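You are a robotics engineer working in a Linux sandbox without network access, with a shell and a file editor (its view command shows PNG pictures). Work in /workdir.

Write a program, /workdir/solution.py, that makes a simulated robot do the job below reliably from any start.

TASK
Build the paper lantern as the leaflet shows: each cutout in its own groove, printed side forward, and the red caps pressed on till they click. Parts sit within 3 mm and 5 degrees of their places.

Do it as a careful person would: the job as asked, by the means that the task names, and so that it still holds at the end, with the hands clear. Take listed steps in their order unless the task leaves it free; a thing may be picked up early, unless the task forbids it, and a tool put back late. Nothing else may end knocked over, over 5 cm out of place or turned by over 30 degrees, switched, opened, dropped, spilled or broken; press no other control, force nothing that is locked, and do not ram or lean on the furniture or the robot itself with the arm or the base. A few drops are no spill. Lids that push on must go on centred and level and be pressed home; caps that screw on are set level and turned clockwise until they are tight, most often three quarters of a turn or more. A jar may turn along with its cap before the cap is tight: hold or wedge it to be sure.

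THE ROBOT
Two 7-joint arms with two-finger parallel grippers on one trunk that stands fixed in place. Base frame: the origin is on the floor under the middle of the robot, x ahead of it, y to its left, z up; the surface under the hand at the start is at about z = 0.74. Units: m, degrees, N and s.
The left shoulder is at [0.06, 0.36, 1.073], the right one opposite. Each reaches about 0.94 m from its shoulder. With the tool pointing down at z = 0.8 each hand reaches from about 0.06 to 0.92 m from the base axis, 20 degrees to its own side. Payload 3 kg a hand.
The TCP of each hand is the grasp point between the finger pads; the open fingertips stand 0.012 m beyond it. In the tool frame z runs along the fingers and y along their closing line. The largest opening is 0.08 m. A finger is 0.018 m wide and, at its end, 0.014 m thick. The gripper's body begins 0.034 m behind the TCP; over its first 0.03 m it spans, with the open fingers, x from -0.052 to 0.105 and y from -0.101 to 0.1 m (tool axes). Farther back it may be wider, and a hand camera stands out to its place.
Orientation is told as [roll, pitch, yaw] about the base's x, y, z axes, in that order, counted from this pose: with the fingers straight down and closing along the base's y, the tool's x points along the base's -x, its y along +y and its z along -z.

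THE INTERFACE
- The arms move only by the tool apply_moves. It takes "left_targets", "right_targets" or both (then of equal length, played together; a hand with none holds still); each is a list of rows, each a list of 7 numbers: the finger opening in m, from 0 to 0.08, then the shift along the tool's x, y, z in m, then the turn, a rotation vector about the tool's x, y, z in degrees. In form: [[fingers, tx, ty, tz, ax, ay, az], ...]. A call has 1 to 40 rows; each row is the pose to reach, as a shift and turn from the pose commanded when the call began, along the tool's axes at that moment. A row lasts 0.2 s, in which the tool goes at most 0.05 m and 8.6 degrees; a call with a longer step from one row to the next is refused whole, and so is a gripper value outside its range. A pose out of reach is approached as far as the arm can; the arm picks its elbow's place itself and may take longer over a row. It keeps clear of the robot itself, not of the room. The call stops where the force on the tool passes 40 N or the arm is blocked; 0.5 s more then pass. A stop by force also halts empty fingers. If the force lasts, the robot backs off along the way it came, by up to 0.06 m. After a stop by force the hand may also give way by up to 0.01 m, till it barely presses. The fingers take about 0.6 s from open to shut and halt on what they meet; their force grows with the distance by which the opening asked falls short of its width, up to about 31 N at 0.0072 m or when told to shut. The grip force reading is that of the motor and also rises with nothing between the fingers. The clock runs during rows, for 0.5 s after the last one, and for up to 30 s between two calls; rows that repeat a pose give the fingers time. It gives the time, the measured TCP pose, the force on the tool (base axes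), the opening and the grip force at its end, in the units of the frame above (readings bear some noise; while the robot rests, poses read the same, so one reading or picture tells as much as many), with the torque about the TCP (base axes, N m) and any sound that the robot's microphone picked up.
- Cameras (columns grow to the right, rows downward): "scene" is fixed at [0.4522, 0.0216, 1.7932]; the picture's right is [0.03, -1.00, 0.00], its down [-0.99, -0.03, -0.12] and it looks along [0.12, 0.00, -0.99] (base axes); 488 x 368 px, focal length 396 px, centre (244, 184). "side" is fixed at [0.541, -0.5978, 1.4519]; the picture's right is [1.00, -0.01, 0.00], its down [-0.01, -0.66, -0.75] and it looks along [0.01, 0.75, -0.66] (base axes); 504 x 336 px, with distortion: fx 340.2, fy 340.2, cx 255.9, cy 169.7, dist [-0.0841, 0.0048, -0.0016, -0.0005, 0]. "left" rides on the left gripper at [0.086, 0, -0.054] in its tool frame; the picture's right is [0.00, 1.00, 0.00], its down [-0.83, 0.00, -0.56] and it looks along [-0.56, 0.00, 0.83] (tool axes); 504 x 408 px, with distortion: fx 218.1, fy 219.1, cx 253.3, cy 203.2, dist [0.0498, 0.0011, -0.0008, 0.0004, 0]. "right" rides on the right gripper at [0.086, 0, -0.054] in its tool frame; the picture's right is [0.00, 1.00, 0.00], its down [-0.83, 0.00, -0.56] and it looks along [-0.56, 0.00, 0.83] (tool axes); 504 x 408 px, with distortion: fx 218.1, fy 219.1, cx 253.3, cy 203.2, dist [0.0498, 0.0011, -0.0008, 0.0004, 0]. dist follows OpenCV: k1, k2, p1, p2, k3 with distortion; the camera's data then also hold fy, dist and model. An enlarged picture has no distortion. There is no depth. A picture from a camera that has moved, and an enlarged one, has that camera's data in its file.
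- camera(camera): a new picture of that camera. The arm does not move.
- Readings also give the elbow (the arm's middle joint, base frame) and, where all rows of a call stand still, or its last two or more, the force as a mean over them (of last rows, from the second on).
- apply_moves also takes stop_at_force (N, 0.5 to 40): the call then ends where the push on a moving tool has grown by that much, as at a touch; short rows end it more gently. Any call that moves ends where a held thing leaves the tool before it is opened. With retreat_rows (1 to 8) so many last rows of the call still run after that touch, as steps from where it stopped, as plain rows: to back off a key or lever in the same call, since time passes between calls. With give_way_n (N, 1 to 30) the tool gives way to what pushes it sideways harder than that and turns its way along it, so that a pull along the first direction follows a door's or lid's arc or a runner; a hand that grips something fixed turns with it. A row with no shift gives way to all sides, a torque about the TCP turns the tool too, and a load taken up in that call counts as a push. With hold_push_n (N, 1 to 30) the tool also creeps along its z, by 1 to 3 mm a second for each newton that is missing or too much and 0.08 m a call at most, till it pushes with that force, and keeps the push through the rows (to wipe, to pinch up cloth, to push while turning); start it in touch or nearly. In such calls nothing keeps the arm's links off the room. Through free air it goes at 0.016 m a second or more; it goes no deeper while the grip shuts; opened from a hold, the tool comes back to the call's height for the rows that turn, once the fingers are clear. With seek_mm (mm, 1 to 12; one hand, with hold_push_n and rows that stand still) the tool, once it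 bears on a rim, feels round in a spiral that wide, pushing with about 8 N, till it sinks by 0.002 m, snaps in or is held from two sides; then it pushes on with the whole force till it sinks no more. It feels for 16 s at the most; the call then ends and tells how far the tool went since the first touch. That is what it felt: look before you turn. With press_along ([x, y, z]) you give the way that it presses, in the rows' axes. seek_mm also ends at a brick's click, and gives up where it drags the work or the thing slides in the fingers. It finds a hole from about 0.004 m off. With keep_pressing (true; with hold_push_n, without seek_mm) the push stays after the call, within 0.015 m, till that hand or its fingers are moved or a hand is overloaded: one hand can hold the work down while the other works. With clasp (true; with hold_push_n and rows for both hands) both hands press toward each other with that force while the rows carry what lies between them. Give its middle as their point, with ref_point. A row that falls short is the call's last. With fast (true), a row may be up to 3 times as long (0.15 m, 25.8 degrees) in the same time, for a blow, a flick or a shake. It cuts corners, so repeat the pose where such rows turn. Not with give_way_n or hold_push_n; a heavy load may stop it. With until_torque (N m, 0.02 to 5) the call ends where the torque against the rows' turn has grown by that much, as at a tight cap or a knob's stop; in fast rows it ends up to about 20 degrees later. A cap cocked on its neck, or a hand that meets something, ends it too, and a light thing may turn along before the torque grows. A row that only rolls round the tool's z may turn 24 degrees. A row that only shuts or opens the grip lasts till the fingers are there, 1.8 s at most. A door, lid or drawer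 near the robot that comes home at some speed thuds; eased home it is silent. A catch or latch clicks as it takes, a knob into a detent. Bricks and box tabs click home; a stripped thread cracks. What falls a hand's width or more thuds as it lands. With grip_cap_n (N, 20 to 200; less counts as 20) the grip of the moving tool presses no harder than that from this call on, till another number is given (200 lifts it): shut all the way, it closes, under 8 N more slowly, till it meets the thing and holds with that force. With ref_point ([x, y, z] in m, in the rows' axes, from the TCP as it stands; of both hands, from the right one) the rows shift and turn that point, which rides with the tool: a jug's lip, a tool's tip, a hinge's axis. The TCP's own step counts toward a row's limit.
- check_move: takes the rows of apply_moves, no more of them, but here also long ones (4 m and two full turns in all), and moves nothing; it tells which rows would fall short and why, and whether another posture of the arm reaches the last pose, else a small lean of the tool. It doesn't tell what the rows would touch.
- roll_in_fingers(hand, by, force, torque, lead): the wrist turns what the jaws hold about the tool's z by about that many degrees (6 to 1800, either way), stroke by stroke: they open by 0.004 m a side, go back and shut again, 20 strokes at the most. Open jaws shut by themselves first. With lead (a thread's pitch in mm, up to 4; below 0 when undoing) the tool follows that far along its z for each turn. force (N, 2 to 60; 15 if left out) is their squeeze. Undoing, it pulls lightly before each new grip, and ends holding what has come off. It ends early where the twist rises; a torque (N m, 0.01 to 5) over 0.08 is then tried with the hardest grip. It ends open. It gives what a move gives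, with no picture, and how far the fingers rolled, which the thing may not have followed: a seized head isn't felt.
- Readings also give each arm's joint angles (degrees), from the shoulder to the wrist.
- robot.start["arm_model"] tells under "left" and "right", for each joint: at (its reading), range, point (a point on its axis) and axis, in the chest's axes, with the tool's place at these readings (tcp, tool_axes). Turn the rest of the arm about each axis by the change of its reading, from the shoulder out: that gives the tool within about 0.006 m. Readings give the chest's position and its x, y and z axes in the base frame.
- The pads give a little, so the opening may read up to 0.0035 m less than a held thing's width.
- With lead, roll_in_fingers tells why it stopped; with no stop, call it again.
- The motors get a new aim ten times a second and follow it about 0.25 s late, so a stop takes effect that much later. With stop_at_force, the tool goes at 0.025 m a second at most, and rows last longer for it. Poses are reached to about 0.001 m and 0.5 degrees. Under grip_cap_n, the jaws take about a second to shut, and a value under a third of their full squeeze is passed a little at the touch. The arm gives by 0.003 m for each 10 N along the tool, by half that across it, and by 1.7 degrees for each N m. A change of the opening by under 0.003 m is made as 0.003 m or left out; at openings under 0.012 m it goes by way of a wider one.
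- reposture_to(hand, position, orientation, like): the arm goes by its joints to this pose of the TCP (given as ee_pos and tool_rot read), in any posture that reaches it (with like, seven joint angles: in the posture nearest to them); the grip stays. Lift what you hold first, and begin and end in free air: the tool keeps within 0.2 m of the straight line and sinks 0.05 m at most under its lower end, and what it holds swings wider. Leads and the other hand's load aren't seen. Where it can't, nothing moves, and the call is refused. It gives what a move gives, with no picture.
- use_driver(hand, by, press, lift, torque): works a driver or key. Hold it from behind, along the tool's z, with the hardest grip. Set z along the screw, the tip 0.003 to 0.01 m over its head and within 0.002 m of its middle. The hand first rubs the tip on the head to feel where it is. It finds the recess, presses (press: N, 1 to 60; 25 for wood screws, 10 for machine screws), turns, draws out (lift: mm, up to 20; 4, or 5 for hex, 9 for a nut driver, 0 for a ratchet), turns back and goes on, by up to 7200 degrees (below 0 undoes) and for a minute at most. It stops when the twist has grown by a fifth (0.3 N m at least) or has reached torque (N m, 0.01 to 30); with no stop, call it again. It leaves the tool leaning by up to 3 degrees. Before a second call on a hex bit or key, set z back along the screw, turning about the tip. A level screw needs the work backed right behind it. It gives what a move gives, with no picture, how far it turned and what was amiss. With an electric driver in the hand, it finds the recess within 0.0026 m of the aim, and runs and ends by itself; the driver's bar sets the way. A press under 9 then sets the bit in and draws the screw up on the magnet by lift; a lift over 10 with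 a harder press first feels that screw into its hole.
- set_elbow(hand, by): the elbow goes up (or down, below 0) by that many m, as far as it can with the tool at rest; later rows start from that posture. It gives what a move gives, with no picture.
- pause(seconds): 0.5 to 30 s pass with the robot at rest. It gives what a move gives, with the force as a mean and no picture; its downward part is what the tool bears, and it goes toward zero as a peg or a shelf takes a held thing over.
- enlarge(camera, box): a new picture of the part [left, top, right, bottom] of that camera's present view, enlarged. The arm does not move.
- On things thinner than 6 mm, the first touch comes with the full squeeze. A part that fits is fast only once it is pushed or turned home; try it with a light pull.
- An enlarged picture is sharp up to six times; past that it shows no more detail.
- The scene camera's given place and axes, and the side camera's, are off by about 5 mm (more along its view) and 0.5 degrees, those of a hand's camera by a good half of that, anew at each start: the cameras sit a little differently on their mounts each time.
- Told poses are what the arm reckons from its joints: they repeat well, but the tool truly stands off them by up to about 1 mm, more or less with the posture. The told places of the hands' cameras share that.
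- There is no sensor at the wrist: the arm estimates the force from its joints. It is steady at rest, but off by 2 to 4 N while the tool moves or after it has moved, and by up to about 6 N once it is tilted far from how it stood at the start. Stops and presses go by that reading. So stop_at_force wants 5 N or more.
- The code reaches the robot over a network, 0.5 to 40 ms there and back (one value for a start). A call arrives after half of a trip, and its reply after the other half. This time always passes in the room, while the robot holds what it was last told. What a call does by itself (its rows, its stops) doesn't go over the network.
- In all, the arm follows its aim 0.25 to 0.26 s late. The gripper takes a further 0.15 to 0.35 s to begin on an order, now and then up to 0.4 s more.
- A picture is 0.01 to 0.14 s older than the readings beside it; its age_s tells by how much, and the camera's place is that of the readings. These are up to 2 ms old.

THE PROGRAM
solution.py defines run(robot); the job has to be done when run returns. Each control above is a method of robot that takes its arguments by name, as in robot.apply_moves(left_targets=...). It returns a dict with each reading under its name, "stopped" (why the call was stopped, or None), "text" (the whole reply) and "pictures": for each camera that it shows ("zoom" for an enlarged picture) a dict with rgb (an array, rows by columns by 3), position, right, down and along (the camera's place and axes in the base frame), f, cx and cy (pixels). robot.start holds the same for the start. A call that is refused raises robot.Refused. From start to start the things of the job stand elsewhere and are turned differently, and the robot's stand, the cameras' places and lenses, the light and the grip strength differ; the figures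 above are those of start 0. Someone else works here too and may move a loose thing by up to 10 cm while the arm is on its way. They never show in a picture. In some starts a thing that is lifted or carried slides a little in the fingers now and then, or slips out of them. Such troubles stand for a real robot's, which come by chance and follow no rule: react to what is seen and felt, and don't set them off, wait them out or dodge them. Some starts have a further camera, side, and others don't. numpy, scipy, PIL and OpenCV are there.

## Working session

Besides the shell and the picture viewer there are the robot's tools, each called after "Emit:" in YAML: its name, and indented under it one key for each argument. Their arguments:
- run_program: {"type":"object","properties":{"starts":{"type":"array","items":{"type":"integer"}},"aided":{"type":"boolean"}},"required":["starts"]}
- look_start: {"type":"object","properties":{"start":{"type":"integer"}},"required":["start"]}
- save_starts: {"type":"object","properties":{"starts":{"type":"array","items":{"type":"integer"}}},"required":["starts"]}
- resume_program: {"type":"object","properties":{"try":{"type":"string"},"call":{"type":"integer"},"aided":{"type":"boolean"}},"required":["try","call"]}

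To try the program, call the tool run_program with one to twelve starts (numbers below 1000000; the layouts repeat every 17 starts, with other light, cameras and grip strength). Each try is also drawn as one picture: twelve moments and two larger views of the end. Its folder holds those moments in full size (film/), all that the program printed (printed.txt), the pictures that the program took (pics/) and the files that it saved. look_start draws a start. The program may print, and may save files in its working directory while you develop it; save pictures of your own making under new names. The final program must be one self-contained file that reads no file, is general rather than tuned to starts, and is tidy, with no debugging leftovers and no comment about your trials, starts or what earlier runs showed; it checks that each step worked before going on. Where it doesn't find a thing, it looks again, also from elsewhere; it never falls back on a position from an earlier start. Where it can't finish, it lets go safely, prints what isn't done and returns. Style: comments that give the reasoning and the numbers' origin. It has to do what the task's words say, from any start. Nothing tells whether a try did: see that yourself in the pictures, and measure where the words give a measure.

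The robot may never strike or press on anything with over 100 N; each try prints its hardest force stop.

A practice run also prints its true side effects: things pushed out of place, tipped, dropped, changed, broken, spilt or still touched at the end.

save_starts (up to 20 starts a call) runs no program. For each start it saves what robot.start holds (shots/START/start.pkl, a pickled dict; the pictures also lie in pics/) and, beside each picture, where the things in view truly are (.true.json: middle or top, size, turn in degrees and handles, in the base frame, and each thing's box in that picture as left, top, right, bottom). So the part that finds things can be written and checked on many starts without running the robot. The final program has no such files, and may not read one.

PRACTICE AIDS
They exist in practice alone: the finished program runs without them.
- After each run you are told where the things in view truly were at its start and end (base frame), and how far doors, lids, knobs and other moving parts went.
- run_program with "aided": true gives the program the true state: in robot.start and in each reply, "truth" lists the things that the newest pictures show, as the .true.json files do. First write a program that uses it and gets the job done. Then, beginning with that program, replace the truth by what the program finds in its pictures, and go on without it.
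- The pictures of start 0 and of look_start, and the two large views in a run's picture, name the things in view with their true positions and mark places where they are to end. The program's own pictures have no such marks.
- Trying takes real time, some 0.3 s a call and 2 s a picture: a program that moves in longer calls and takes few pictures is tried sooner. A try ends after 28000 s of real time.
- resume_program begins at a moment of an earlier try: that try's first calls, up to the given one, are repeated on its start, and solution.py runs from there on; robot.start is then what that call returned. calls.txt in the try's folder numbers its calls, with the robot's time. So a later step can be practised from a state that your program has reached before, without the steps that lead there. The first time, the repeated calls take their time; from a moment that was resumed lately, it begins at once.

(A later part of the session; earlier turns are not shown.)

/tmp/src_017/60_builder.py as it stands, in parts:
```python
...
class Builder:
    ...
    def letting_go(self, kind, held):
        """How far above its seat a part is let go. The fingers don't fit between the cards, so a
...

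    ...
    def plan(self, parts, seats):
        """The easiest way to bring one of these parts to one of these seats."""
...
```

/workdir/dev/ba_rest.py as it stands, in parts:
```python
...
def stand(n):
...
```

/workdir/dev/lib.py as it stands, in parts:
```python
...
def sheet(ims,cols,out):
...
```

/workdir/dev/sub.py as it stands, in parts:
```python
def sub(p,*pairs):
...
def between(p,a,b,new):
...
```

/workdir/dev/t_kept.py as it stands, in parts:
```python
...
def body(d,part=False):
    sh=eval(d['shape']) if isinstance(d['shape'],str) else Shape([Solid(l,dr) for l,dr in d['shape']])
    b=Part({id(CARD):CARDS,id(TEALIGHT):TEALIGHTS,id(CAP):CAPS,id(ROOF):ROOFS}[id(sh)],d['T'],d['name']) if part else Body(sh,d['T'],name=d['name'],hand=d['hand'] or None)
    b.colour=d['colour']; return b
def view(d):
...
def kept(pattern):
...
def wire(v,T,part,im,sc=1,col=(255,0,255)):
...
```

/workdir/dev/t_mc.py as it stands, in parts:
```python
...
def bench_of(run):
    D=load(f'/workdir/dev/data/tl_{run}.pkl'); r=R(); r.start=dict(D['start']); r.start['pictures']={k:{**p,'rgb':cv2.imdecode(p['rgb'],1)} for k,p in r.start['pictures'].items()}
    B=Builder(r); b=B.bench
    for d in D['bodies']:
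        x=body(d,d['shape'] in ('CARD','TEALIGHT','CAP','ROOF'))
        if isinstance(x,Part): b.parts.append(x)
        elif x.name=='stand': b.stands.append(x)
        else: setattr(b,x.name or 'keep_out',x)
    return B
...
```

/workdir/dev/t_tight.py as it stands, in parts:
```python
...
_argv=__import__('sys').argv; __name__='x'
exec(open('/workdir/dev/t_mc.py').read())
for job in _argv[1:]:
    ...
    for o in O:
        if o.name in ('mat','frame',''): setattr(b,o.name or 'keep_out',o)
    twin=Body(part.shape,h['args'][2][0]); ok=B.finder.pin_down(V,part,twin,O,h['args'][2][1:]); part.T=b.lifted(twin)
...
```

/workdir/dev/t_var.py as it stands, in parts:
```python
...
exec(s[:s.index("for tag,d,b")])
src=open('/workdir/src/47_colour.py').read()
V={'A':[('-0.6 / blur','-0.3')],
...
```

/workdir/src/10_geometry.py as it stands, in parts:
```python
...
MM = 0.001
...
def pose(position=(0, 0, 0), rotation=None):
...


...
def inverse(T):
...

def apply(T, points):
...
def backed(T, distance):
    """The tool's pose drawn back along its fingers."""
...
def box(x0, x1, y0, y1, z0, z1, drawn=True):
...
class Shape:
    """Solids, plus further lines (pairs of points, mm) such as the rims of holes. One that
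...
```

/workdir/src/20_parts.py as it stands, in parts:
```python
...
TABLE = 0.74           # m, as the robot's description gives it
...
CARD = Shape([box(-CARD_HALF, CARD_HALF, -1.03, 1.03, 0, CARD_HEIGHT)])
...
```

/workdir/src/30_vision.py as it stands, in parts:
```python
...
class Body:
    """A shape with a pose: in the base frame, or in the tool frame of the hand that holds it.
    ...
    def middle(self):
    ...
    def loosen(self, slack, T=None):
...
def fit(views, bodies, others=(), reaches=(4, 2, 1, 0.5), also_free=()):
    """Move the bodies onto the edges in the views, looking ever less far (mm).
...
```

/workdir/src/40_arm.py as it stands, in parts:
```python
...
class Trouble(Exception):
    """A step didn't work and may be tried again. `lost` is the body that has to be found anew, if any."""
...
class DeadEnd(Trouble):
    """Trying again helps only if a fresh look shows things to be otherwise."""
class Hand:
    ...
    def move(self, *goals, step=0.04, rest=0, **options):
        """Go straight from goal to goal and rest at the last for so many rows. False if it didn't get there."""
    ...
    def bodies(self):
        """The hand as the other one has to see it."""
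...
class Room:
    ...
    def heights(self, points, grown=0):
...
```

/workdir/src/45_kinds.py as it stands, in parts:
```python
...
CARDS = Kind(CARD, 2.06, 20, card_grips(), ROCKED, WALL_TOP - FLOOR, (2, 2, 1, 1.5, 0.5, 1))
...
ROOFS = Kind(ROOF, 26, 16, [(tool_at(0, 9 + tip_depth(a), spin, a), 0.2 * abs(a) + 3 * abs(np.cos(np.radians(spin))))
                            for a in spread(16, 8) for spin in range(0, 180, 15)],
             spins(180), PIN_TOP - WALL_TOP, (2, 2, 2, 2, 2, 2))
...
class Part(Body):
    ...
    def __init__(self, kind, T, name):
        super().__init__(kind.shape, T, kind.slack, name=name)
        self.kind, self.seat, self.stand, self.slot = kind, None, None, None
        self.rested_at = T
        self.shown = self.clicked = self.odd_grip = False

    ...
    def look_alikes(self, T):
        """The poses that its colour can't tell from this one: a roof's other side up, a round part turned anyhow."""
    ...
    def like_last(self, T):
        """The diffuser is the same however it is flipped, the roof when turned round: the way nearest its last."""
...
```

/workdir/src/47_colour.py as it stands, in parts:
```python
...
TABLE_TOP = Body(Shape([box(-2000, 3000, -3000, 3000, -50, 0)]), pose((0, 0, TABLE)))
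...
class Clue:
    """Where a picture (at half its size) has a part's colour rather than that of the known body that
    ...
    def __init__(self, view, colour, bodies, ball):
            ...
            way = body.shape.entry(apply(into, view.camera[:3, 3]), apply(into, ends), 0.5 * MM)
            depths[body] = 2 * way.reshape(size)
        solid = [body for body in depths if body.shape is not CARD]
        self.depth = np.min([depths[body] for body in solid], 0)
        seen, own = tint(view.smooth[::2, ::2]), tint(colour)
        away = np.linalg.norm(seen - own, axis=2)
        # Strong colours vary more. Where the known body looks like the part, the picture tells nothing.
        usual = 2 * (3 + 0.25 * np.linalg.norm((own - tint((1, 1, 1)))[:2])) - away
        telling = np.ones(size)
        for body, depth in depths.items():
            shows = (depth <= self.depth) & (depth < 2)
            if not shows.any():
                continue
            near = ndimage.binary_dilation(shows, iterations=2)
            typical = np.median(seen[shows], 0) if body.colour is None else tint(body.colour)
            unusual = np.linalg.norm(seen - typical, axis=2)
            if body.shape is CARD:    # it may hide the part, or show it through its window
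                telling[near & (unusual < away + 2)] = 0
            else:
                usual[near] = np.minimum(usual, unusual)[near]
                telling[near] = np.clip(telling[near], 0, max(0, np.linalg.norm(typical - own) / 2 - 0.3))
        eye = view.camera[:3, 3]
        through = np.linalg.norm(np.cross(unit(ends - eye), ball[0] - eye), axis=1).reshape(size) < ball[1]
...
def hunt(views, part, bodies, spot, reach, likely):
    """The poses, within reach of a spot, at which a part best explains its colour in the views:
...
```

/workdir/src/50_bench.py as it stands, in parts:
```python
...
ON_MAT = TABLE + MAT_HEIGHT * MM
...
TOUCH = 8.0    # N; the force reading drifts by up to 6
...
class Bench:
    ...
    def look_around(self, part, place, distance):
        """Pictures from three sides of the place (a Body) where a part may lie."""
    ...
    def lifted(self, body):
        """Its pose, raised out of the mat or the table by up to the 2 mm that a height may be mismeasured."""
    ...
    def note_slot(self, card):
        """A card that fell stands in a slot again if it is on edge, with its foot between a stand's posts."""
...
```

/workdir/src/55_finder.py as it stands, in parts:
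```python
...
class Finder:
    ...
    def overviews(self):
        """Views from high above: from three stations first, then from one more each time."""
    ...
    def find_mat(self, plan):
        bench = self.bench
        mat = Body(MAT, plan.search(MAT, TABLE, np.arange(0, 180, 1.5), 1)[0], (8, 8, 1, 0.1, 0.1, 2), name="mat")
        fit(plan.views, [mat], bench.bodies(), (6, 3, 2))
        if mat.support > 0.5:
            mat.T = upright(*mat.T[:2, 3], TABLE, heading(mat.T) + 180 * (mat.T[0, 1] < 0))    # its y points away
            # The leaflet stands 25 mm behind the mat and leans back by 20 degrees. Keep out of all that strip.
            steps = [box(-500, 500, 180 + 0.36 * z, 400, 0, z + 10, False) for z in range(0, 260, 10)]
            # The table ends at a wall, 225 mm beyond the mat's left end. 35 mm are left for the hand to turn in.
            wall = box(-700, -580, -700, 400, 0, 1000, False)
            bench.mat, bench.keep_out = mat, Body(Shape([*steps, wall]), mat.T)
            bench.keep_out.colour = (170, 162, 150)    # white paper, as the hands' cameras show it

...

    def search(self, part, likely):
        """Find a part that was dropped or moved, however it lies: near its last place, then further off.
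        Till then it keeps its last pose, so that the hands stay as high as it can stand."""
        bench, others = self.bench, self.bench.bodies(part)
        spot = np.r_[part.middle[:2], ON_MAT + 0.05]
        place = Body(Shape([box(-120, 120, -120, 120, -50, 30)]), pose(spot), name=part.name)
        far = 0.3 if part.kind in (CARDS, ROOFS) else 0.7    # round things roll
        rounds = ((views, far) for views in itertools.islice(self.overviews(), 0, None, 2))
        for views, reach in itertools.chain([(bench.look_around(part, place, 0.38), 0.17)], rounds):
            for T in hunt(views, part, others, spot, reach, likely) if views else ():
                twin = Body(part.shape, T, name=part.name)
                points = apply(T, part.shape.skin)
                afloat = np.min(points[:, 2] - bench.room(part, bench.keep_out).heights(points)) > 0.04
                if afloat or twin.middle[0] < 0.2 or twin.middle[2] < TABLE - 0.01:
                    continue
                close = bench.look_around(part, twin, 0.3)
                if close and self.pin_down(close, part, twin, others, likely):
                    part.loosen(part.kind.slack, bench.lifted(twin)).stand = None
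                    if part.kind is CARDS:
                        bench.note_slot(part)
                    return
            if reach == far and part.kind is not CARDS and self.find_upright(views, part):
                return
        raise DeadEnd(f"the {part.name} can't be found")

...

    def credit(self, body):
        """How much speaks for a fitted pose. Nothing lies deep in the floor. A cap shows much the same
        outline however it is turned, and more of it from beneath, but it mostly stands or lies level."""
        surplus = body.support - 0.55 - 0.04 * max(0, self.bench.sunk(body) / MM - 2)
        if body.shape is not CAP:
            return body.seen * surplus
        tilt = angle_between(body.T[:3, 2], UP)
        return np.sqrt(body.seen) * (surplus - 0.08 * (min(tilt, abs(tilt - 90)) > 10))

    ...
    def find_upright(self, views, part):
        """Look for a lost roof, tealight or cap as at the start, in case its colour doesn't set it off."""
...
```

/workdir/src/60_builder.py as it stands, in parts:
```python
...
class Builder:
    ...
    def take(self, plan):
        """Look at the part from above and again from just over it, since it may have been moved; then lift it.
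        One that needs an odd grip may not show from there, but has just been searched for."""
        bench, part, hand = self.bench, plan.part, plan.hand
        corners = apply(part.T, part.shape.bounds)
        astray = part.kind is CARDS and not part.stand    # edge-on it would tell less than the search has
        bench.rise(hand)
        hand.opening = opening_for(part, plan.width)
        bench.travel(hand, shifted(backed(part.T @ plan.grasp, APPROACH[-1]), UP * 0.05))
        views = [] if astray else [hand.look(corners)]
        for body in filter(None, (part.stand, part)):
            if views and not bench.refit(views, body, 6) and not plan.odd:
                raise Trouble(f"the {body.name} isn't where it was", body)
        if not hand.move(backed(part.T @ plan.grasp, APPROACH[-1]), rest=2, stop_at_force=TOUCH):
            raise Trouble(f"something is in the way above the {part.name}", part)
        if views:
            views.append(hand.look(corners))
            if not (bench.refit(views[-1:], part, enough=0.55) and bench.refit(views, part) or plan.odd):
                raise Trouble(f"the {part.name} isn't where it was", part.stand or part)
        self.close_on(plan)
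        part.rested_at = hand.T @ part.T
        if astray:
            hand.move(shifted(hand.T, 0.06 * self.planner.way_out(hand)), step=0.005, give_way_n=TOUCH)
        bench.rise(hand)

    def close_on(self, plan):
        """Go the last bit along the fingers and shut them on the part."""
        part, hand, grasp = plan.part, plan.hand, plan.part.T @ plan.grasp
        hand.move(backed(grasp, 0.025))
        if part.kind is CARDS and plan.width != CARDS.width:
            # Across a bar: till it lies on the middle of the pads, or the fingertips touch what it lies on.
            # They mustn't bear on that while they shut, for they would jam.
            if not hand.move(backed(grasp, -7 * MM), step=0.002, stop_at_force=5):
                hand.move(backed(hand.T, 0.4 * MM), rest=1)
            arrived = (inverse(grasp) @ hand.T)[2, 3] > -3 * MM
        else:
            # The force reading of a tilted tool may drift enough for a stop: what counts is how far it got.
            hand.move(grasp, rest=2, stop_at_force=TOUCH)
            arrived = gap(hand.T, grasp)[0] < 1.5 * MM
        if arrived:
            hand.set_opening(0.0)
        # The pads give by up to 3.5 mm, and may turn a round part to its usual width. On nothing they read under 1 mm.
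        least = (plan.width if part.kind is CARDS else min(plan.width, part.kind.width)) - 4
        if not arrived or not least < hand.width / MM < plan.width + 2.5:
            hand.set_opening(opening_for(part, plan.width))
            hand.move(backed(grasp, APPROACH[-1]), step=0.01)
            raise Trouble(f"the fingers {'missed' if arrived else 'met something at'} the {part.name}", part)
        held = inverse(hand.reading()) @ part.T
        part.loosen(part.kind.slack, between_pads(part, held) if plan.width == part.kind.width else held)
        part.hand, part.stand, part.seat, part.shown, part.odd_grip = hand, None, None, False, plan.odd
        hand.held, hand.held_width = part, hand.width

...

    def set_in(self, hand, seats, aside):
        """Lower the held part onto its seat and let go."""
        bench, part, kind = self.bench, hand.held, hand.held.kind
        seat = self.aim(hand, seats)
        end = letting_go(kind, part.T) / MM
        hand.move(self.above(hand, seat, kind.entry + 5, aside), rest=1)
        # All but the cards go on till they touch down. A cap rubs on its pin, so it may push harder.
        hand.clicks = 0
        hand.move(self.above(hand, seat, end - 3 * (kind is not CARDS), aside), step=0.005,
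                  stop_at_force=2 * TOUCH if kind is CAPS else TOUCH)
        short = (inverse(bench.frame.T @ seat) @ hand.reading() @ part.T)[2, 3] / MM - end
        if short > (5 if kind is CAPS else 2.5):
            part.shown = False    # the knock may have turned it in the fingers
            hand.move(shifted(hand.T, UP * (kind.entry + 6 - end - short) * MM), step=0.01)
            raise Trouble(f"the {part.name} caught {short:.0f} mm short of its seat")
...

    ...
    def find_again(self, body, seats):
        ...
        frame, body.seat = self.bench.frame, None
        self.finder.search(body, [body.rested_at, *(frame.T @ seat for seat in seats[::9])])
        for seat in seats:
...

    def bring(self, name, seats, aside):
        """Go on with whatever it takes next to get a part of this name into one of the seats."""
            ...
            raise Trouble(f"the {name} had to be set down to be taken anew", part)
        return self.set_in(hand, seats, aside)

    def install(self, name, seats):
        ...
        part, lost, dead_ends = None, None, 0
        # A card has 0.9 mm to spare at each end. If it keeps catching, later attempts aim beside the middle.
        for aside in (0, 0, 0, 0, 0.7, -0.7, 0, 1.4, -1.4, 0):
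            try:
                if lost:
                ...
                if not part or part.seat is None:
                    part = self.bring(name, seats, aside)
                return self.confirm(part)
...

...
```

```bash
cd /workdir && awk '$1>=150 && $1<=158' runs/038_start6/log.txt | cut -c1-190; awk '$1>=586 && $1<=591 || $1>=624 && $1<=628' runs/038_start117/log.txt | cut -c1-170; cat > /tmp/a.py <<'E'
exec(open('/workdir/dev/t_kept.py').read())
ims=[]
for k,h in kept('038_start6'):
    if h['n'] in (165,):
        part=body(h['part'],True); V=[view(d) for d in h['views']]; B=[body(b) for b in h['bodies']]
        print(part.colour,[ (b.name,b.colour) for b in B if b.name in ('','stand','mat')])
        T=h['args'][2][0]
        for v in V:
            im=np.ascontiguousarray(v.rgb).copy(); wire(v,T,part,im); ims.append(im)
        for v in V:
            c=Clue(v,part.colour,B,(h['args'][0],h['args'][1]+.075)).likeness
            ims.append(cv2.resize(np.dstack([np.clip(c,0,1)*255,np.clip(c,0,1)*255,np.clip(-c,0,1)*400]).astype(np.uint8),None,fx=2,fy=2))
sheet(ims,3,'v/a.png')
E
python /tmp/a.py
```

```text
150 266.6     repos r 1 [0.0 0.0 0.0 0.0] {'hand': 'right', 'position': [0.35009999999999997, -0.4099, 1.1031], 'orientation': [0.0, 0.0, 0.0], 'like': [0.0, -50.0, 0.0, 155.0, 0.0, 75.0, 0.
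151 270.4     apply l 16 [22.1 -509.4 -103.6 157.5]  -> [858.6 305.6 944.8] F [-0.4 -0.2 0.5] w 22.4 g 0 
152 270.4   fit [152] stand 0.98/126 moved [0.1 -0.4 -0.8][-0.1 0.1 0.1] at [806.1 290.6 747.8] -90.0 tilt 0.1
152 270.4   fit [152] diffuser 0.96/112 moved [0.1 0.1 -0.1][0.1 0.0 0.0] at [866.2 290.5 753.6] -90.0 tilt 0.1
153 273.5     apply l 4 [22.1 -0.8 -1.5 50.2] {'stop_at_force': 8.0} -> [859.3 305.3 894.5] F [-1.0 -0.4 -0.3] w 22.4 g 0 
154 273.5   fit [154] diffuser 0.92/115 moved [0.2 0.4 -0.2][0.1 0.1 0.0] at [866.5 290.4 753.6] -90.0 tilt 0.2
154 273.5   fit [152, 154] diffuser 0.94/232 moved [0.1 0.4 -0.2][0.1 0.0 0.0] at [866.5 290.4 753.6] -90.0 tilt 0.1
154 273.5 close_on 
155 274.3     apply l 1 [22.1 0.1 0.0 15.1]  -> [860.1 305.1 879.8] F [-1.1 -0.5 0.1] w 22.4 g 0 
156 276.2     apply l 3 [22.1 -0.2 -0.0 25.1] {'stop_at_force': 8.0} -> [861.2 304.8 854.4] F [-0.3 -0.8 0.0] w 22.4 g 0 
157 277.1     apply l 1 [0.0 0.0 0.0 0.0]  -> [861.4 304.9 854.4] F [1.0 -0.3 -0.1] w 1.4 g 22 
158 279.2     apply l 7 [0.0 0.1 2.3 -158.4]  -> [856.9 306.1 1012.8] F [0.5 0.7 0.9] w 0.0 g 15 heard: thud | stopped in row 7 (left hand): the held thing left the tool
158 279.2 TROUBLE the diffuser slipped out of the fingers
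158 279.2 find_again diffuser 
586 1126.5     apply r 6 [30.0 -106.8 -18.1 105.8] {'stop_at_force': 8.0} -> [408.0 -45.7 782.3] F [-0.1 -2.1 0.8] w 30.0 g 0 
587 1126.5   fit [587] cap 1.00/101 moved [-0.3 1.3 -0.1][-0.7 0.2 -0.0] at [436.9 -73.3 747.9] -127.7 tilt 89.7
587 1126.5   fit [585, 587] cap 0.99/162 moved [0.0 -0.0 -0.1][0.6 0.0 -0.0] at [436.9 -73.3 747.9] -127.7 tilt 90.3
587 1126.5 close_on 
588 1127.4     apply r 1 [30.0 1.5 -0.5 13.0]  -> [414.9 -52.6 773.5] F [-1.2 -1.3 -0.2] w 30.0 g 0 
589 1129.2     apply r 3 [30.0 0.5 -0.2 25.0] {'stop_at_force': 8.0} -> [427.6 -64.8 758.8] F [-1.2 -1.6 -0.4] w 30.0 g 0 stopped in row 2 (right hand): touch
590 1129.9     apply r 1 [30.0 0.0 0.0 0.0]  -> [427.6 -64.7 758.8] F [-1.1 -1.9 0.0] w 30.0 g 0 
591 1131.4     apply r 4 [30.0 -0.6 -0.4 -38.0]  -> [408.2 -45.1 784.5] F [-1.4 -2.1 -1.0] w 30.0 g 0 
591 1131.4 TROUBLE the fingers met something at the cap
591 1131.4 find_again cap 
624 1201.8   fit [624] cap 1.00/107 moved [1.3 1.5 -0.1][0.0 -0.2 0.0] at [436.6 -73.2 747.4] -127.5 tilt 89.5
624 1201.8   fit [622, 624] cap 1.00/168 moved [0.1 0.1 -0.1][0.7 -0.6 0.0] at [436.7 -73.3 747.5] -128.3 tilt 90.4
624 1201.8 close_on 
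625 1202.7     apply r 1 [30.0 2.3 -0.9 12.6]  -> [416.7 -55.2 771.3] F [-1.2 -0.9 -0.8] w 30.0 g 0 
626 1204.5     apply r 3 [30.0 0.1 0.2 25.0] {'stop_at_force': 8.0} -> [428.3 -65.8 756.2] F [-0.3 -1.8 1.1] w 30.0 g 0 stopped in row 2 (right hand): touch
627 1205.2     apply r 1 [30.0 0.0 0.0 0.0]  -> [428.3 -65.7 756.2] F [-0.2 -1.8 1.0] w 30.0 g 0 
628 1206.5     apply r 4 [30.0 0.2 -0.1 -36.8]  -> [408.4 -49.2 781.6] F [0.2 -2.6 -1.2] w 30.0 g 0 
628 1206.5 TROUBLE the fingers met something at the cap
628 1206.5 find_again cap 
[137.7  124.9  106.17] [('mat', None), ('', (170, 162, 150)), ('stand', array([124.03,  99.31,  67.43], dtype=float32)), ('stand', array([110.24,  89.58,  60.72], dtype=float32))]
```

View /workdir/v/a.png

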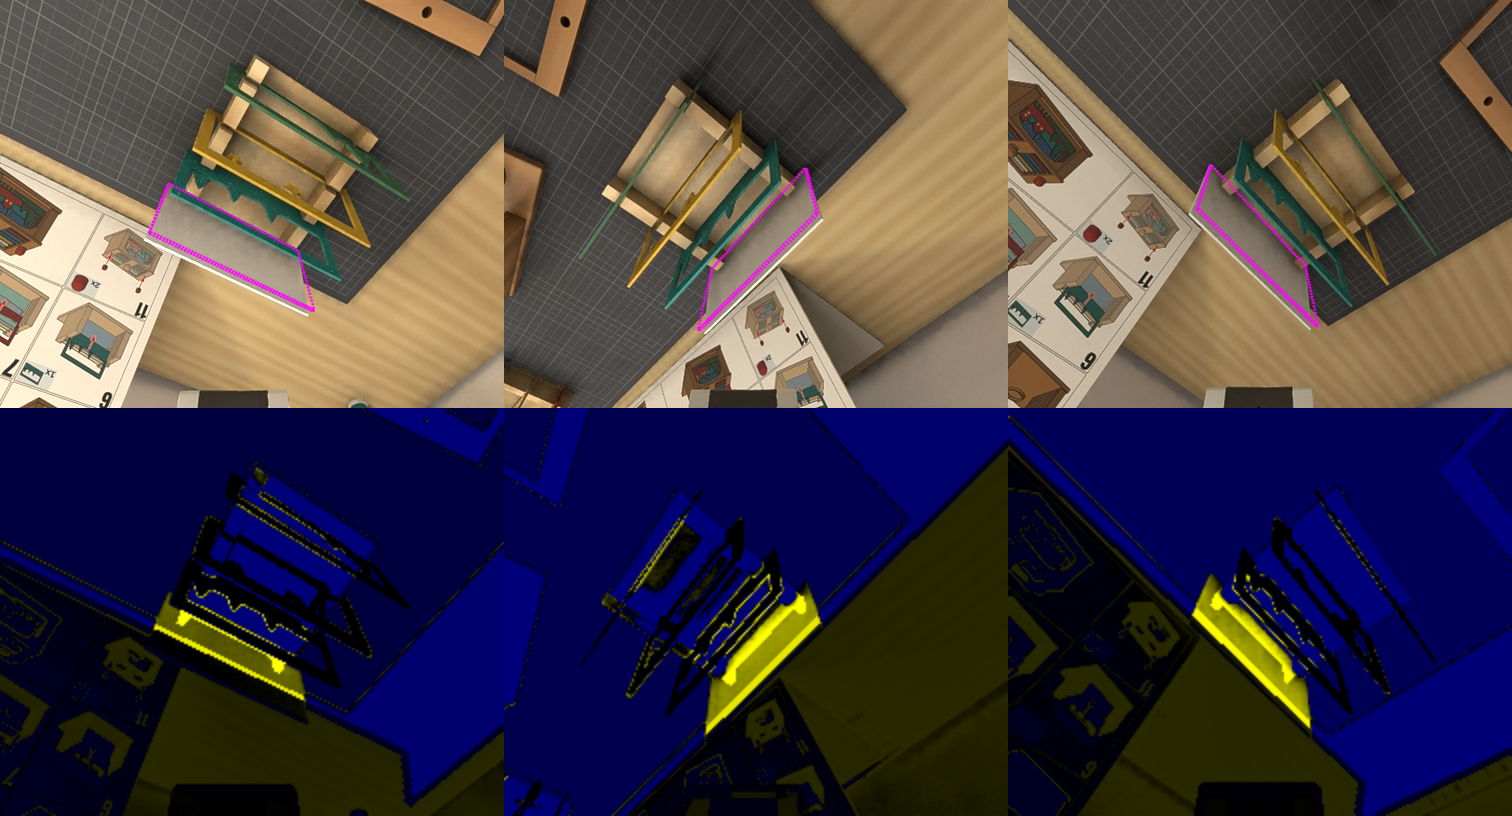

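```bash
cd /workdir && n=$(grep -n "forest caught" runs/038_start6/log.txt | head -1 | cut -d: -f1); sed -n "$((n-22)),$((n+42))p" runs/038_start6/log.txt | sed 's/{.stop_at_force.: 8.0}/T/' | cut -c1-150
```

```text
452 939.6     repos l 1 [0.0 0.0 0.0 0.0] {'hand': 'left', 'position': [0.35009999999999997, 0.41009999999999996, 1.1031], 'orientation': [0.0, 0.0, 0
452 939.6 set_in right  
453 944.2     apply r 20 [0.0 -107.4 -171.5 69.5]  -> [621.0 78.9 1133.9] F [0.5 0.4 -0.1] w 1.4 g 21 
453 944.2       off seat [-0.3 0.7 269.6][0.1 0.0 0.0]
454 944.9     apply r 1 [0.0 0.3 0.5 -0.3]  -> [622.0 78.6 1133.6] F [0.6 0.3 0.4] w 1.4 g 21 
454 944.9       off seat [0.8 0.2 269.2][0.1 -0.1 0.0]
456 944.9   fit [455, 456] frame 0.84/623 moved [-0.2 0.3 -0.7][-0.0 0.0 0.1] at [607.3 74.8 746.7] 11.7 tilt 0.0
456 944.9   fit [456] corners 1.00/6 moved [-0.9 -0.0 -0.3][-0.0 0.2 -0.0] at [-1.9 0.0 104.5] 0.0 tilt 7.8
457 952.4     apply r 6 [0.0 21.5 1.2 157.5] T -> [621.8 76.5 975.4] F [1.7 -0.5 0.6] w 1.4 g 21 
457 952.4       off seat [-0.7 -1.9 111.3][-0.1 0.3 -0.0]
459 952.4   fit [458, 459] frame 0.93/886 moved [0.4 0.3 0.1][0.1 -0.2 -0.0] at [607.2 74.5 746.9] 11.7 tilt 0.2
459 952.4   fit [459] corners 1.00/6 moved [-1.1 -0.0 -0.4][-0.0 0.3 -0.0] at [-2.1 0.0 104.6] 0.0 tilt 7.8
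460 953.8     apply r 3 [0.0 0.4 -1.7 0.0] T -> [622.2 78.7 975.4] F [1.2 -0.9 0.6] w 1.4 g 21 
460 953.8       off seat [0.4 0.4 111.0][-0.2 0.5 -0.0]
462 953.8   fit [461, 462] frame 0.92/889 moved [-0.1 0.1 0.2][-0.0 0.0 0.0] at [607.1 74.6 747.1] 11.7 tilt 0.2
462 953.8   fit [462] corners 1.00/6 moved [-1.2 0.0 -0.4][-0.0 0.3 -0.0] at [-2.2 -0.0 104.7] 0.0 tilt 7.7
463 955.0     apply r 2 [0.0 0.4 0.2 0.9]  -> [622.2 78.6 974.5] F [0.4 -0.3 0.3] w 1.4 g 21 
463 955.0       off seat [0.1 0.4 110.0][-0.2 0.5 -0.1]
464 956.2     apply r 19 [0.0 13.6 -0.2 93.8] T -> [622.2 78.7 968.5] F [0.5 -0.4 1.6] w 1.4 g 21 stopped in row 4 (right hand): touch
464 956.2       off seat [0.3 0.3 104.0][-0.3 0.4 -0.1]
465 957.0     apply r 1 [0.0 -1.0 0.0 -6.9]  -> [622.1 78.0 975.5] F [0.8 -0.3 0.6] w 1.4 g 20 
465 957.0       off seat [0.0 -0.4 111.0][-0.3 0.4 -0.1]
465 957.0 TROUBLE the forest caught 89 mm short of its seat
465 957.0 set_in right  
466 959.0     apply r 7 [0.0 -22.2 0.7 -157.9]  -> [621.3 77.9 1135.1] F [1.3 0.8 1.4] w 1.4 g 21 
466 959.0       off seat [-0.1 -0.3 270.6][-0.3 0.3 -0.1]
467 960.1     apply r 3 [0.0 0.8 -0.3 0.1]  -> [622.2 78.7 1134.8] F [1.4 0.0 1.7] w 1.4 g 21 
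467 960.1       off seat [1.0 0.3 270.3][-0.3 0.3 -0.1]
469 960.1   fit [468, 469] frame 0.84/594 moved [-0.2 0.2 -0.2][-0.1 0.2 0.0] at [607.3 74.8 746.9] 11.7 tilt 0.0
469 960.1   fit [469] corners 1.00/6 moved [0.6 -0.0 0.6][0.0 -0.3 0.0] at [-0.6 0.0 103.4] -0.0 tilt 8.4
470 967.8     apply r 7 [0.0 20.5 -0.7 159.5] T -> [620.8 78.0 973.7] F [1.6 -0.2 0.8] w 1.4 g 21 
470 967.8       off seat [0.3 -0.3 110.5][-0.2 -0.5 -0.2]
472 967.8   fit [471, 472] frame 0.92/879 moved [0.3 0.1 0.1][0.0 -0.2 -0.0] at [607.2 74.4 746.9] 11.7 tilt 0.2
472 967.8   fit [472] corners 1.00/6 moved [0.3 -0.0 0.5][0.0 -0.2 -0.0] at [-0.9 0.0 103.6] 0.0 tilt 8.3
473 969.0     apply r 2 [0.0 -0.4 0.1 0.4]  -> [620.8 78.1 973.8] F [1.6 -0.2 0.8] w 1.4 g 21 
473 969.0       off seat [0.5 0.2 110.4][-0.2 -0.2 -0.1]
474 970.1     apply r 19 [0.0 13.1 -0.3 92.8] T -> [620.4 77.8 967.8] F [0.7 -0.4 1.6] w 1.4 g 21 stopped in row 3 (right hand): touch
474 970.1       off seat [0.0 -0.0 104.4][-0.2 -0.2 -0.1]
475 970.8     apply r 1 [0.0 -0.9 0.0 -6.5]  -> [620.3 77.7 974.7] F [1.3 -0.8 -0.3] w 1.4 g 21 
475 970.8       off seat [-0.2 -0.1 111.3][-0.2 -0.1 -0.1]
475 970.8 TROUBLE the forest caught 88 mm short of its seat
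475 970.8 set_in right  
476 972.8     apply r 7 [0.0 -22.2 0.5 -158.1]  -> [619.4 77.7 1134.7] F [0.3 -0.5 -0.4] w 1.4 g 21 
476 972.8       off seat [-0.4 0.3 271.3][-0.1 -0.2 -0.1]
477 973.9     apply r 3 [0.0 1.2 0.1 0.5]  -> [621.0 78.3 1133.6] F [1.2 0.2 -0.7] w 1.4 g 21 
477 973.9       off seat [1.3 0.4 270.2][-0.2 -0.2 -0.1]
479 973.9   fit [478, 479] frame 0.85/583 moved [-0.4 -0.1 -0.3][-0.0 0.2 0.1] at [607.2 74.8 746.6] 11.7 tilt 0.0
479 973.9   fit [479] corners 1.00/6 moved [1.2 -0.0 1.0][0.0 -0.5 0.0] at [-0.0 0.0 102.9] -0.0 tilt 8.6
480 981.4     apply r 7 [0.0 22.3 -0.6 158.9] T -> [620.9 77.9 973.4] F [1.1 0.0 0.4] w 1.4 g 20 
480 981.4       off seat [0.3 -0.4 110.7][-0.2 -0.2 -0.2]
482 981.4   fit [481, 482] frame 0.91/892 moved [0.6 0.4 0.4][0.1 -0.2 -0.0] at [607.3 74.7 747.0] 11.7 tilt 0.2
482 981.4   fit [482] corners 1.00/6 moved [1.0 0.0 0.9][0.0 -0.5 0.0] at [-0.2 -0.0 103.0] -0.0 tilt 8.6
483 982.6     apply r 2 [0.0 -0.3 -0.0 0.4]  -> [620.8 78.0 973.4] F [1.1 0.0 0.3] w 1.4 g 21 
483 982.6       off seat [0.2 0.1 110.3][-0.3 0.0 -0.1]
484 987.0     apply r 19 [0.0 13.8 -0.4 92.1] T -> [620.2 77.6 879.8] F [1.2 0.3 0.8] w 1.4 g 22 
484 987.0       off seat [-0.7 -0.2 16.7][-0.3 0.0 -0.1]
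485 988.1     apply r 1 [14.0 0.0 0.0 0.0]  -> [620.4 77.5 879.7] F [1.7 0.2 1.0] w 13.4 g 0 
486 990.1     apply r 7 [14.0 -25.2 -0.3 -162.9]  -> [620.2 78.1 1044.1] F [1.1 -0.4 -0.2] w 13.4 g 0 
487 994.4     apply r 19 [14.0 -24.1 17.7 4.4]  -> [599.4 56.6 1044.3] F [1.6 -0.1 0.3] w 13.4 g 0 
489 994.4   fit [488, 489] frame 0.90/877 moved [-0.4 -0.3 0.2][-0.0 0.2 -0.0] at [607.3 74.9 747.2] 11.6 tilt 0.0
489 994.4   fit [488] forest 1.00/159 moved [-0.1 0.3 0.4][0.1 -0.1 -0.1] at [607.2 75.1 761.6] 11.5 tilt 0.2
489 994.4 seated forest True cpu 0.5
489 994.4 INSTALLED forest
489 994.4 plan village right grasp [15.0 -0.0 101.0] lean 0 width 2.06 odd False tool tilt 0 cpu 0.2
489 994.4 take 
```

```bash
cd /workdir && python - <<'E'
exec(open('dev/sub.py').read())
between('60_builder.py','''        hand.move(backed(grasp, 0.025))
''','''        if arrived:
''','''        hand.move(backed(grasp, 0.025))
        if part.kind is CARDS and plan.width != CARDS.width:
            # Across a bar: till it lies on the middle of the pads, or the fingertips touch what it lies on.
            free = hand.move(backed(grasp, -7 * MM), step=0.002, stop_at_force=5)
        else:
            free = hand.move(grasp, rest=2, stop_at_force=TOUCH)
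        if not free:    # fingertips that bear on something would jam as they shut
            hand.move(backed(hand.T, 0.4 * MM), rest=1)
        # A touch in the last 4 mm is the floor's, or the force reading's drift; one on the part comes sooner.
        x, y, z = (inverse(grasp) @ hand.T)[:3, 3] / MM
        arrived = np.hypot(x, y) < 2.5 and z > -4
''')
sub('60_builder.py','''                raise Trouble(f"the {part.name} isn't where it was", part.stand or part)
''','''                raise Trouble(f"the {part.name} isn't where it was", part.stand or part)
            part.T = bench.lifted(part)
''','''    def set_in(self, hand, seats, aside):''','''    def set_in(self, hand, seats):''',
'''        end = letting_go(kind, part.T) / MM
''','''        end = letting_go(kind, part.T) / MM
        # A card has 0.9 mm to spare at each end. If it keeps catching, later attempts aim beside the middle.
        aside = (0, 0, 0, 0.7, -0.7, 1.4, -1.4)[part.catches % 7]
''','''            part.shown = False    # the knock may have turned it in the fingers
''','''            part.catches += 1
            part.shown = False    # the knock may have turned it in the fingers
''','def bring(self, name, seats, aside):','def bring(self, name, seats):','self.set_in(hand, seats, aside)','self.set_in(hand, seats)',
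'self.bring(name, seats, aside)','self.bring(name, seats)',
'''        # A card has 0.9 mm to spare at each end. If it keeps catching, later attempts aim beside the middle.
        for aside in (0, 0, 0, 0, 0.7, -0.7, 0, 1.4, -1.4, 0):
''','''        for _ in range(14):
''')
sub('45_kinds.py','''        self.rested_at = T
''','''        self.rested_at, self.catches = T, 0
''')
sub('47_colour.py','''        telling = np.ones(size)
''','''        telling = np.ones(size)
        # The table also shows in the space that is kept clear round the leaflet.
        kept_clear = np.any([depths[body] <= self.depth for body in solid if body.name == "leaflet"], 0)
''','''            near = ndimage.binary_dilation(shows, iterations=2)
''','''            near = ndimage.binary_dilation(shows | kept_clear & (body is TABLE_TOP), iterations=2)
''')
sub('55_finder.py','Body(Shape([*steps, wall]), mat.T)','Body(Shape([*steps, wall]), mat.T, name="leaflet")')
between('55_finder.py','    def search(self, part, likely):','    def credit(self, body):','''    def search(self, part, seats):
        """Find a part that was dropped or moved, however it lies: near its last place, then further off.
        Till then it keeps its last pose, so that the hands stay as high as it can stand."""
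        bench, others, likely = self.bench, self.bench.bodies(part), [part.rested_at, *seats]
        spot = np.r_[part.middle[:2], ON_MAT + 0.05]
        place = Body(Shape([box(-120, 120, -120, 120, -50, 30)]), pose(spot), name=part.name)
        far = 0.3 if part.kind in (CARDS, ROOFS) else 0.7    # round things roll
        rounds = ((views, far) for views in itertools.islice(self.overviews(), 0, None, 2))
        for views, reach in itertools.chain([(bench.look_around(part, place, 0.38), 0.17)], rounds):
            for T in self.leads(views, part, spot, reach, likely) if views else ():
                twin = Body(part.shape, T, name=part.name)
                close = bench.look_around(part, twin, 0.3)
                if close and self.pin_down(close, part, twin, others, likely):
                    part.loosen(part.kind.slack, bench.lifted(twin)).stand = None
                    if part.kind is CARDS:
                        bench.note_slot(part)
                    return
            if reach == far and part.kind is not CARDS and self.find_upright(views, part):
                return
        raise DeadEnd(f"the {part.name} can't be found")

    def leads(self, views, part, spot, reach, likely):
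        """Poses that are worth a close look: where it was taken from if its edges show there, since it may
        just have dropped back; then those that its colour suggests, if they rest on something."""
        bench, others = self.bench, self.bench.bodies(part)
        twin = Body(part.shape, part.rested_at, (4, 4, 4, 5, 5, 5), name=part.name)
        fit(views, [twin], [b for b in others if b.shape is not CARD], (7, 4, 2, 1))
        if twin.support > 0.7 and twin.seen >= 20:
            yield twin.T
        room = bench.room(part, bench.keep_out)
        for T in hunt(views, part, others, spot, reach, likely):
            points = apply(T, part.shape.skin)
            x, _, z = points.mean(0)
            if np.min(points[:, 2] - room.heights(points)) < 0.04 and x > 0.2 and z > TABLE - 0.01:
                yield T

    def pin_down(self, views, part, twin, others, likely=()):
        """Bring the twin to the part's pose in close views, by its colour and then by its edges. Where some
        of it lies in shadow, its colour leads further astray. False if it isn't there."""
        starts, fits = [twin.T], []
        twin.T = hunt(views, part, others, twin.middle, 0.06, [twin.T, *likely])[0]
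        for _ in range(2):    # the second time from the best of the first
            for T in [*part.look_alikes(twin.T), *starts]:
                for slack, reaches in ((4, (4, 2, 1, 0.6)), (15, (12, 8, 8, 4, 4, 2, 1, 0.6))):
                    fits.append(Body(part.shape, T, (slack,) * 3 + (3 * slack,) * 3, name=part.name))
                    fit(views, fits[-1:], [b for b in others if b.shape is not CARD], reaches)
            best = max(fits, key=self.credit)
            twin.T = part.like_last(best.T)
            if part.kind is not ROOFS and not 0.45 < best.support < 0.75:
                break
        return best.support > 0.6 and best.seen >= 40

''')
sub('60_builder.py','self.finder.search(body, [body.rested_at, *(frame.T @ seat for seat in seats[::9])])','self.finder.search(body, [frame.T @ seat for seat in seats[::9]])')
sub('55_finder.py','''        starts, fits = [twin.T], []
        twin.T = hunt(views, part, others, twin.middle, 0.06, [twin.T, *likely])[0]
''','''        lead, fits = twin.T, []
        twin.T = hunt(views, part, others, twin.middle, 0.06, [lead, *likely])[0]
''','[*part.look_alikes(twin.T), *starts]','[*part.look_alikes(twin.T), lead]')
p='dev/t_kept.py'; s=open(p).read(); s=s.replace("name=d['name'],hand","name=d['name'] or ('' if d['hand'] or d['colour'] is None else 'leaflet'),hand"); open(p,'w').write(s)
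for p in ('dev/t_mc.py','dev/t_tight.py'):
    s=open(p).read(); s=s.replace("x.name or 'keep_out'","x.name.replace('leaflet','') or 'keep_out'").replace("('mat','frame','')","('mat','frame','','leaflet')").replace("o.name or 'keep_out'","o.name.replace('leaflet','') or 'keep_out'"); open(p,'w').write(s)
E
cat > dev/t_back.py <<'E'
"""the edge test at the place where the part was taken from, on kept first hunts"""
exec(open('/workdir/dev/t_kept.py').read())
for run in sorted({os.path.dirname(f).split('/')[-1] for f in glob.glob('/workdir/runs/03*/hunts.pkl')}):
    H=[h for n,h in kept(run)]
    for i,h in enumerate(H[:-1]):
        if len(h['args'])!=3 or abs(h['args'][1]-.17)>.01: continue
        part=body(h['part'],True); V=[view(v) for v in h['views']]; B=[body(b) for b in h['bodies']]; T=h['args'][2][0]
        twin=Body(part.shape,T,(4,4,4,5,5,5)); fit(V,[twin],[b for b in B if b.shape is not CARD],(7,4,2,1))
        ref=Body(part.shape,H[i+1]['args'][2][0])
        print('%s:%d %s %.2f/%d next lead %.0f'%(run,h['n'],part.name,twin.support,twin.seen,1000*np.linalg.norm(ref.middle-twin.middle)),flush=True)
E
export OMP_NUM_THREADS=1 OPENBLAS_NUM_THREADS=1; python dev/t_back.py > /tmp/back.txt 2>&1; wc -l /tmp/back.txt; echo near; awk '$NF<12{print $2,$3}' /tmp/back.txt | tr '\n' ';'; echo; echo far; awk '$NF>=12 && $3+0>0.45' /tmp/back.txt
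```

```text
117 /tmp/back.txt
near
forest 0.96/230;village 0.96/230;cap 0.98/84;village 0.97/229;tealight 0.43/164;mountain 0.88/225;village 0.89/226;cap 1.00/49;tealight 0.94/127;fir 0.81/230;village 0.97/229;tealight 0.99/108;gate 0.82/226;tealight 0.94/137;tealight 0.94/142;cap 1.00/80;
far
031_start3:377 cap 0.75/52 next lead 70
031_start3:389 cap 0.69/54 next lead 69
031_start38:101 tealight 0.51/130 next lead 114
032_start3:175 mountain 0.59/63 next lead 279
032_start3:289 roof 0.88/885 next lead 24
032_start38:100 tealight 0.98/154 next lead 12
033_start110:280 cap 0.81/78 next lead 74
033_start38:99 tealight 0.55/154 next lead 102
034_start119:322 cap 0.63/54 next lead 74
037_start1:518 cap 0.51/59 next lead 221
037_start1:565 cap 0.48/84 next lead 83
037_start117:155 tealight 0.63/70 next lead 425
037_start117:405 cap 0.61/18 next lead 331
037_start13:418 cap 0.52/31 next lead 246
037_start8:245 tealight 0.50/10 next lead 270
038_start112:108 tealight 0.57/131 next lead 103
038_start112:473 cap 0.69/26 next lead 128
038_start112:538 cap 0.71/17 next lead 134
038_start112:603 cap 0.74/31 next lead 134
038_start117:102 tealight 0.62/89 next lead 221
038_start117:156 tealight 0.60/86 next lead 252
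038_start117:518 cap 0.71/14 next lead 346
038_start6:165 diffuser 0.93/226 next lead 319
038_start6:214 diffuser 0.96/226 next lead 50
038_start6:279 diffuser 0.95/226 next lead 52
038_start6:663 cap 1.00/3 next lead 307
```

```bash
cd /workdir && python - <<'E'
exec(open('dev/sub.py').read())
sub('55_finder.py','''        if twin.support > 0.7 and twin.seen >= 20:
''','''        if twin.support > 0.75 and twin.seen >= 100:    # a shorter outline may fit the mat's grid by chance
''')
E
export OMP_NUM_THREADS=1 OPENBLAS_NUM_THREADS=1; (python dev/t_hunt3.py 0 > /tmp/h0_new2.txt 2>&1 &); timeout 570 python dev/t_hunt3.py 1 > /tmp/h1_new2.txt 2>&1; sleep 5; join -a2 <(cat /tmp/h?_new.txt | sort) <(cat /tmp/h?_new2.txt | sort | awk '{print $1,"|",$5,$6,$7,$2}') | awk '(NF>8 && ($9>12 && $9>$5+5 || $5>12 && $9<$5-5) || NF<8 && $3>12) && $1 !~ /026_start12/'; cat /tmp/h?_new2.txt | wc -l
```

```text
034_start112:123 tealight r0.70 z759 398 395 228 | 376 400 386 tealight
034_start112:136 tealight r0.70 z759 391 411 380 | 377 403 394 tealight
034_start112:152 tealight r0.70 z759 375 390 393 | 402 369 436 tealight
034_start112:221 tealight r0.70 z759 391 417 387 | 379 408 256 tealight
034_start112:237 tealight r0.70 z759 374 388 392 | 402 369 680 tealight
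034_start112:301 tealight r0.70 z759 391 379 389 | 378 395 429 tealight
034_start112:307 tealight r0.70 z759 375 389 394 | 403 374 683 tealight
038_start112:108 | 13 176 167 tealight
038_start112:473 | 42 140 163 cap
038_start112:502 | 711 731 695 cap
038_start112:508 | 60 46 40 cap
038_start112:521 | 689 655 739 cap
038_start112:567 | 707 733 654 cap
038_start112:573 | 84 56 50 cap
038_start112:586 | 64 93 68 cap
038_start112:635 | 54 66 134 cap
038_start112:648 | 678 659 715 cap
038_start112:654 | 38 33 3 cap
038_start117:518 | 121 227 294 cap
038_start6:117 | 13 377 tealight
038_start6:181 | 256 84 102 diffuser
038_start6:193 | 177 258 7 diffuser
038_start6:199 | 80 156 87 diffuser
038_start6:214 | 52 123 119 diffuser
038_start6:236 | 282 130 72 diffuser
038_start6:248 | 366 312 364 diffuser
038_start6:264 | 86 141 84 diffuser
038_start6:279 | 53 120 119 diffuser
038_start6:301 | 245 108 94 diffuser
038_start6:319 | 191 7 318 diffuser
038_start6:325 | 74 153 96 diffuser
038_start8:297 | 103 173 154 forest
175
```

```bash
cd /workdir && cat > /tmp/a.py <<'E'
exec(open('/workdir/dev/t_kept.py').read())
for k,h in kept('038_start6'):
    if h['n'] in (165,181,214,220,243):
        part=body(h['part'],True); V=[view(d) for d in h['views']]; B=[body(b) for b in h['bodies']]
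        R=hunt(V,part,B,*h['args']); print(k,h['args'][1],[(round(1000*np.linalg.norm(apply(T,CARD.bounds.mean(0))-(.864,.289,.806)))) for T in R])
E
python /tmp/a.py; python dev/sumry.py 038_start8 -v | sed -n '/forest slipped/,/INSTALLED forest/p' | cut -c1-170
```

```text
038_start6:165 0.17 [3, 114, 162]
038_start6:181 0.3 [297, 7, 155]
038_start6:214 0.17 [6, 163, 162]
038_start6:220 0.06 [5, 103, 204]
038_start6:243 0.06 [78, 5, 292]
290 507.1 TROUBLE the forest slipped out of the fingers
297 518.6   hunt [293, 295, 297] forest [710 261 810]37 [693 193 770]90 [672 255 730]86 cpu 4.2
304 535.2   hunt [299, 301, 304] forest [709 258 813]37 [775 258 725]89 [707 363 920]20 cpu 4.7
304 535.2   fit [299, 301, 304] forest 0.91/500 at [737.0 274.4 772.9] -87.5 tilt 36.6
323 566.2 show_card left
326 575.1  -> [419.5 -199.2 1148.1] F [-1.3 3.1 -0.8] w 79.5 g 0 right hand out of reach, approached as far as the arm can: row 1
332 584.1  -> [612.9 156.5 972.8] F [-0.2 0.9 1.1] w 0.0 g 27 heard: thud | stopped in row 4 (left hand): the held thing left the tool
332 584.1 TROUBLE the forest slipped out of the fingers
340 598.4   hunt [335, 337, 340] forest [614 121 815]1 [683 100 753]85 [713 253 814]24 cpu 3.6
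348 614.5   hunt [342, 346, 348] forest [615 122 814]0 [604 35 913]135 [562 206 928]143 cpu 4.9
348 614.5   fit [342, 346, 348] forest 1.00/410 at [614.1 121.9 762.7] -90.1 tilt 0.2
351 622.8 INSTALLED forest
```

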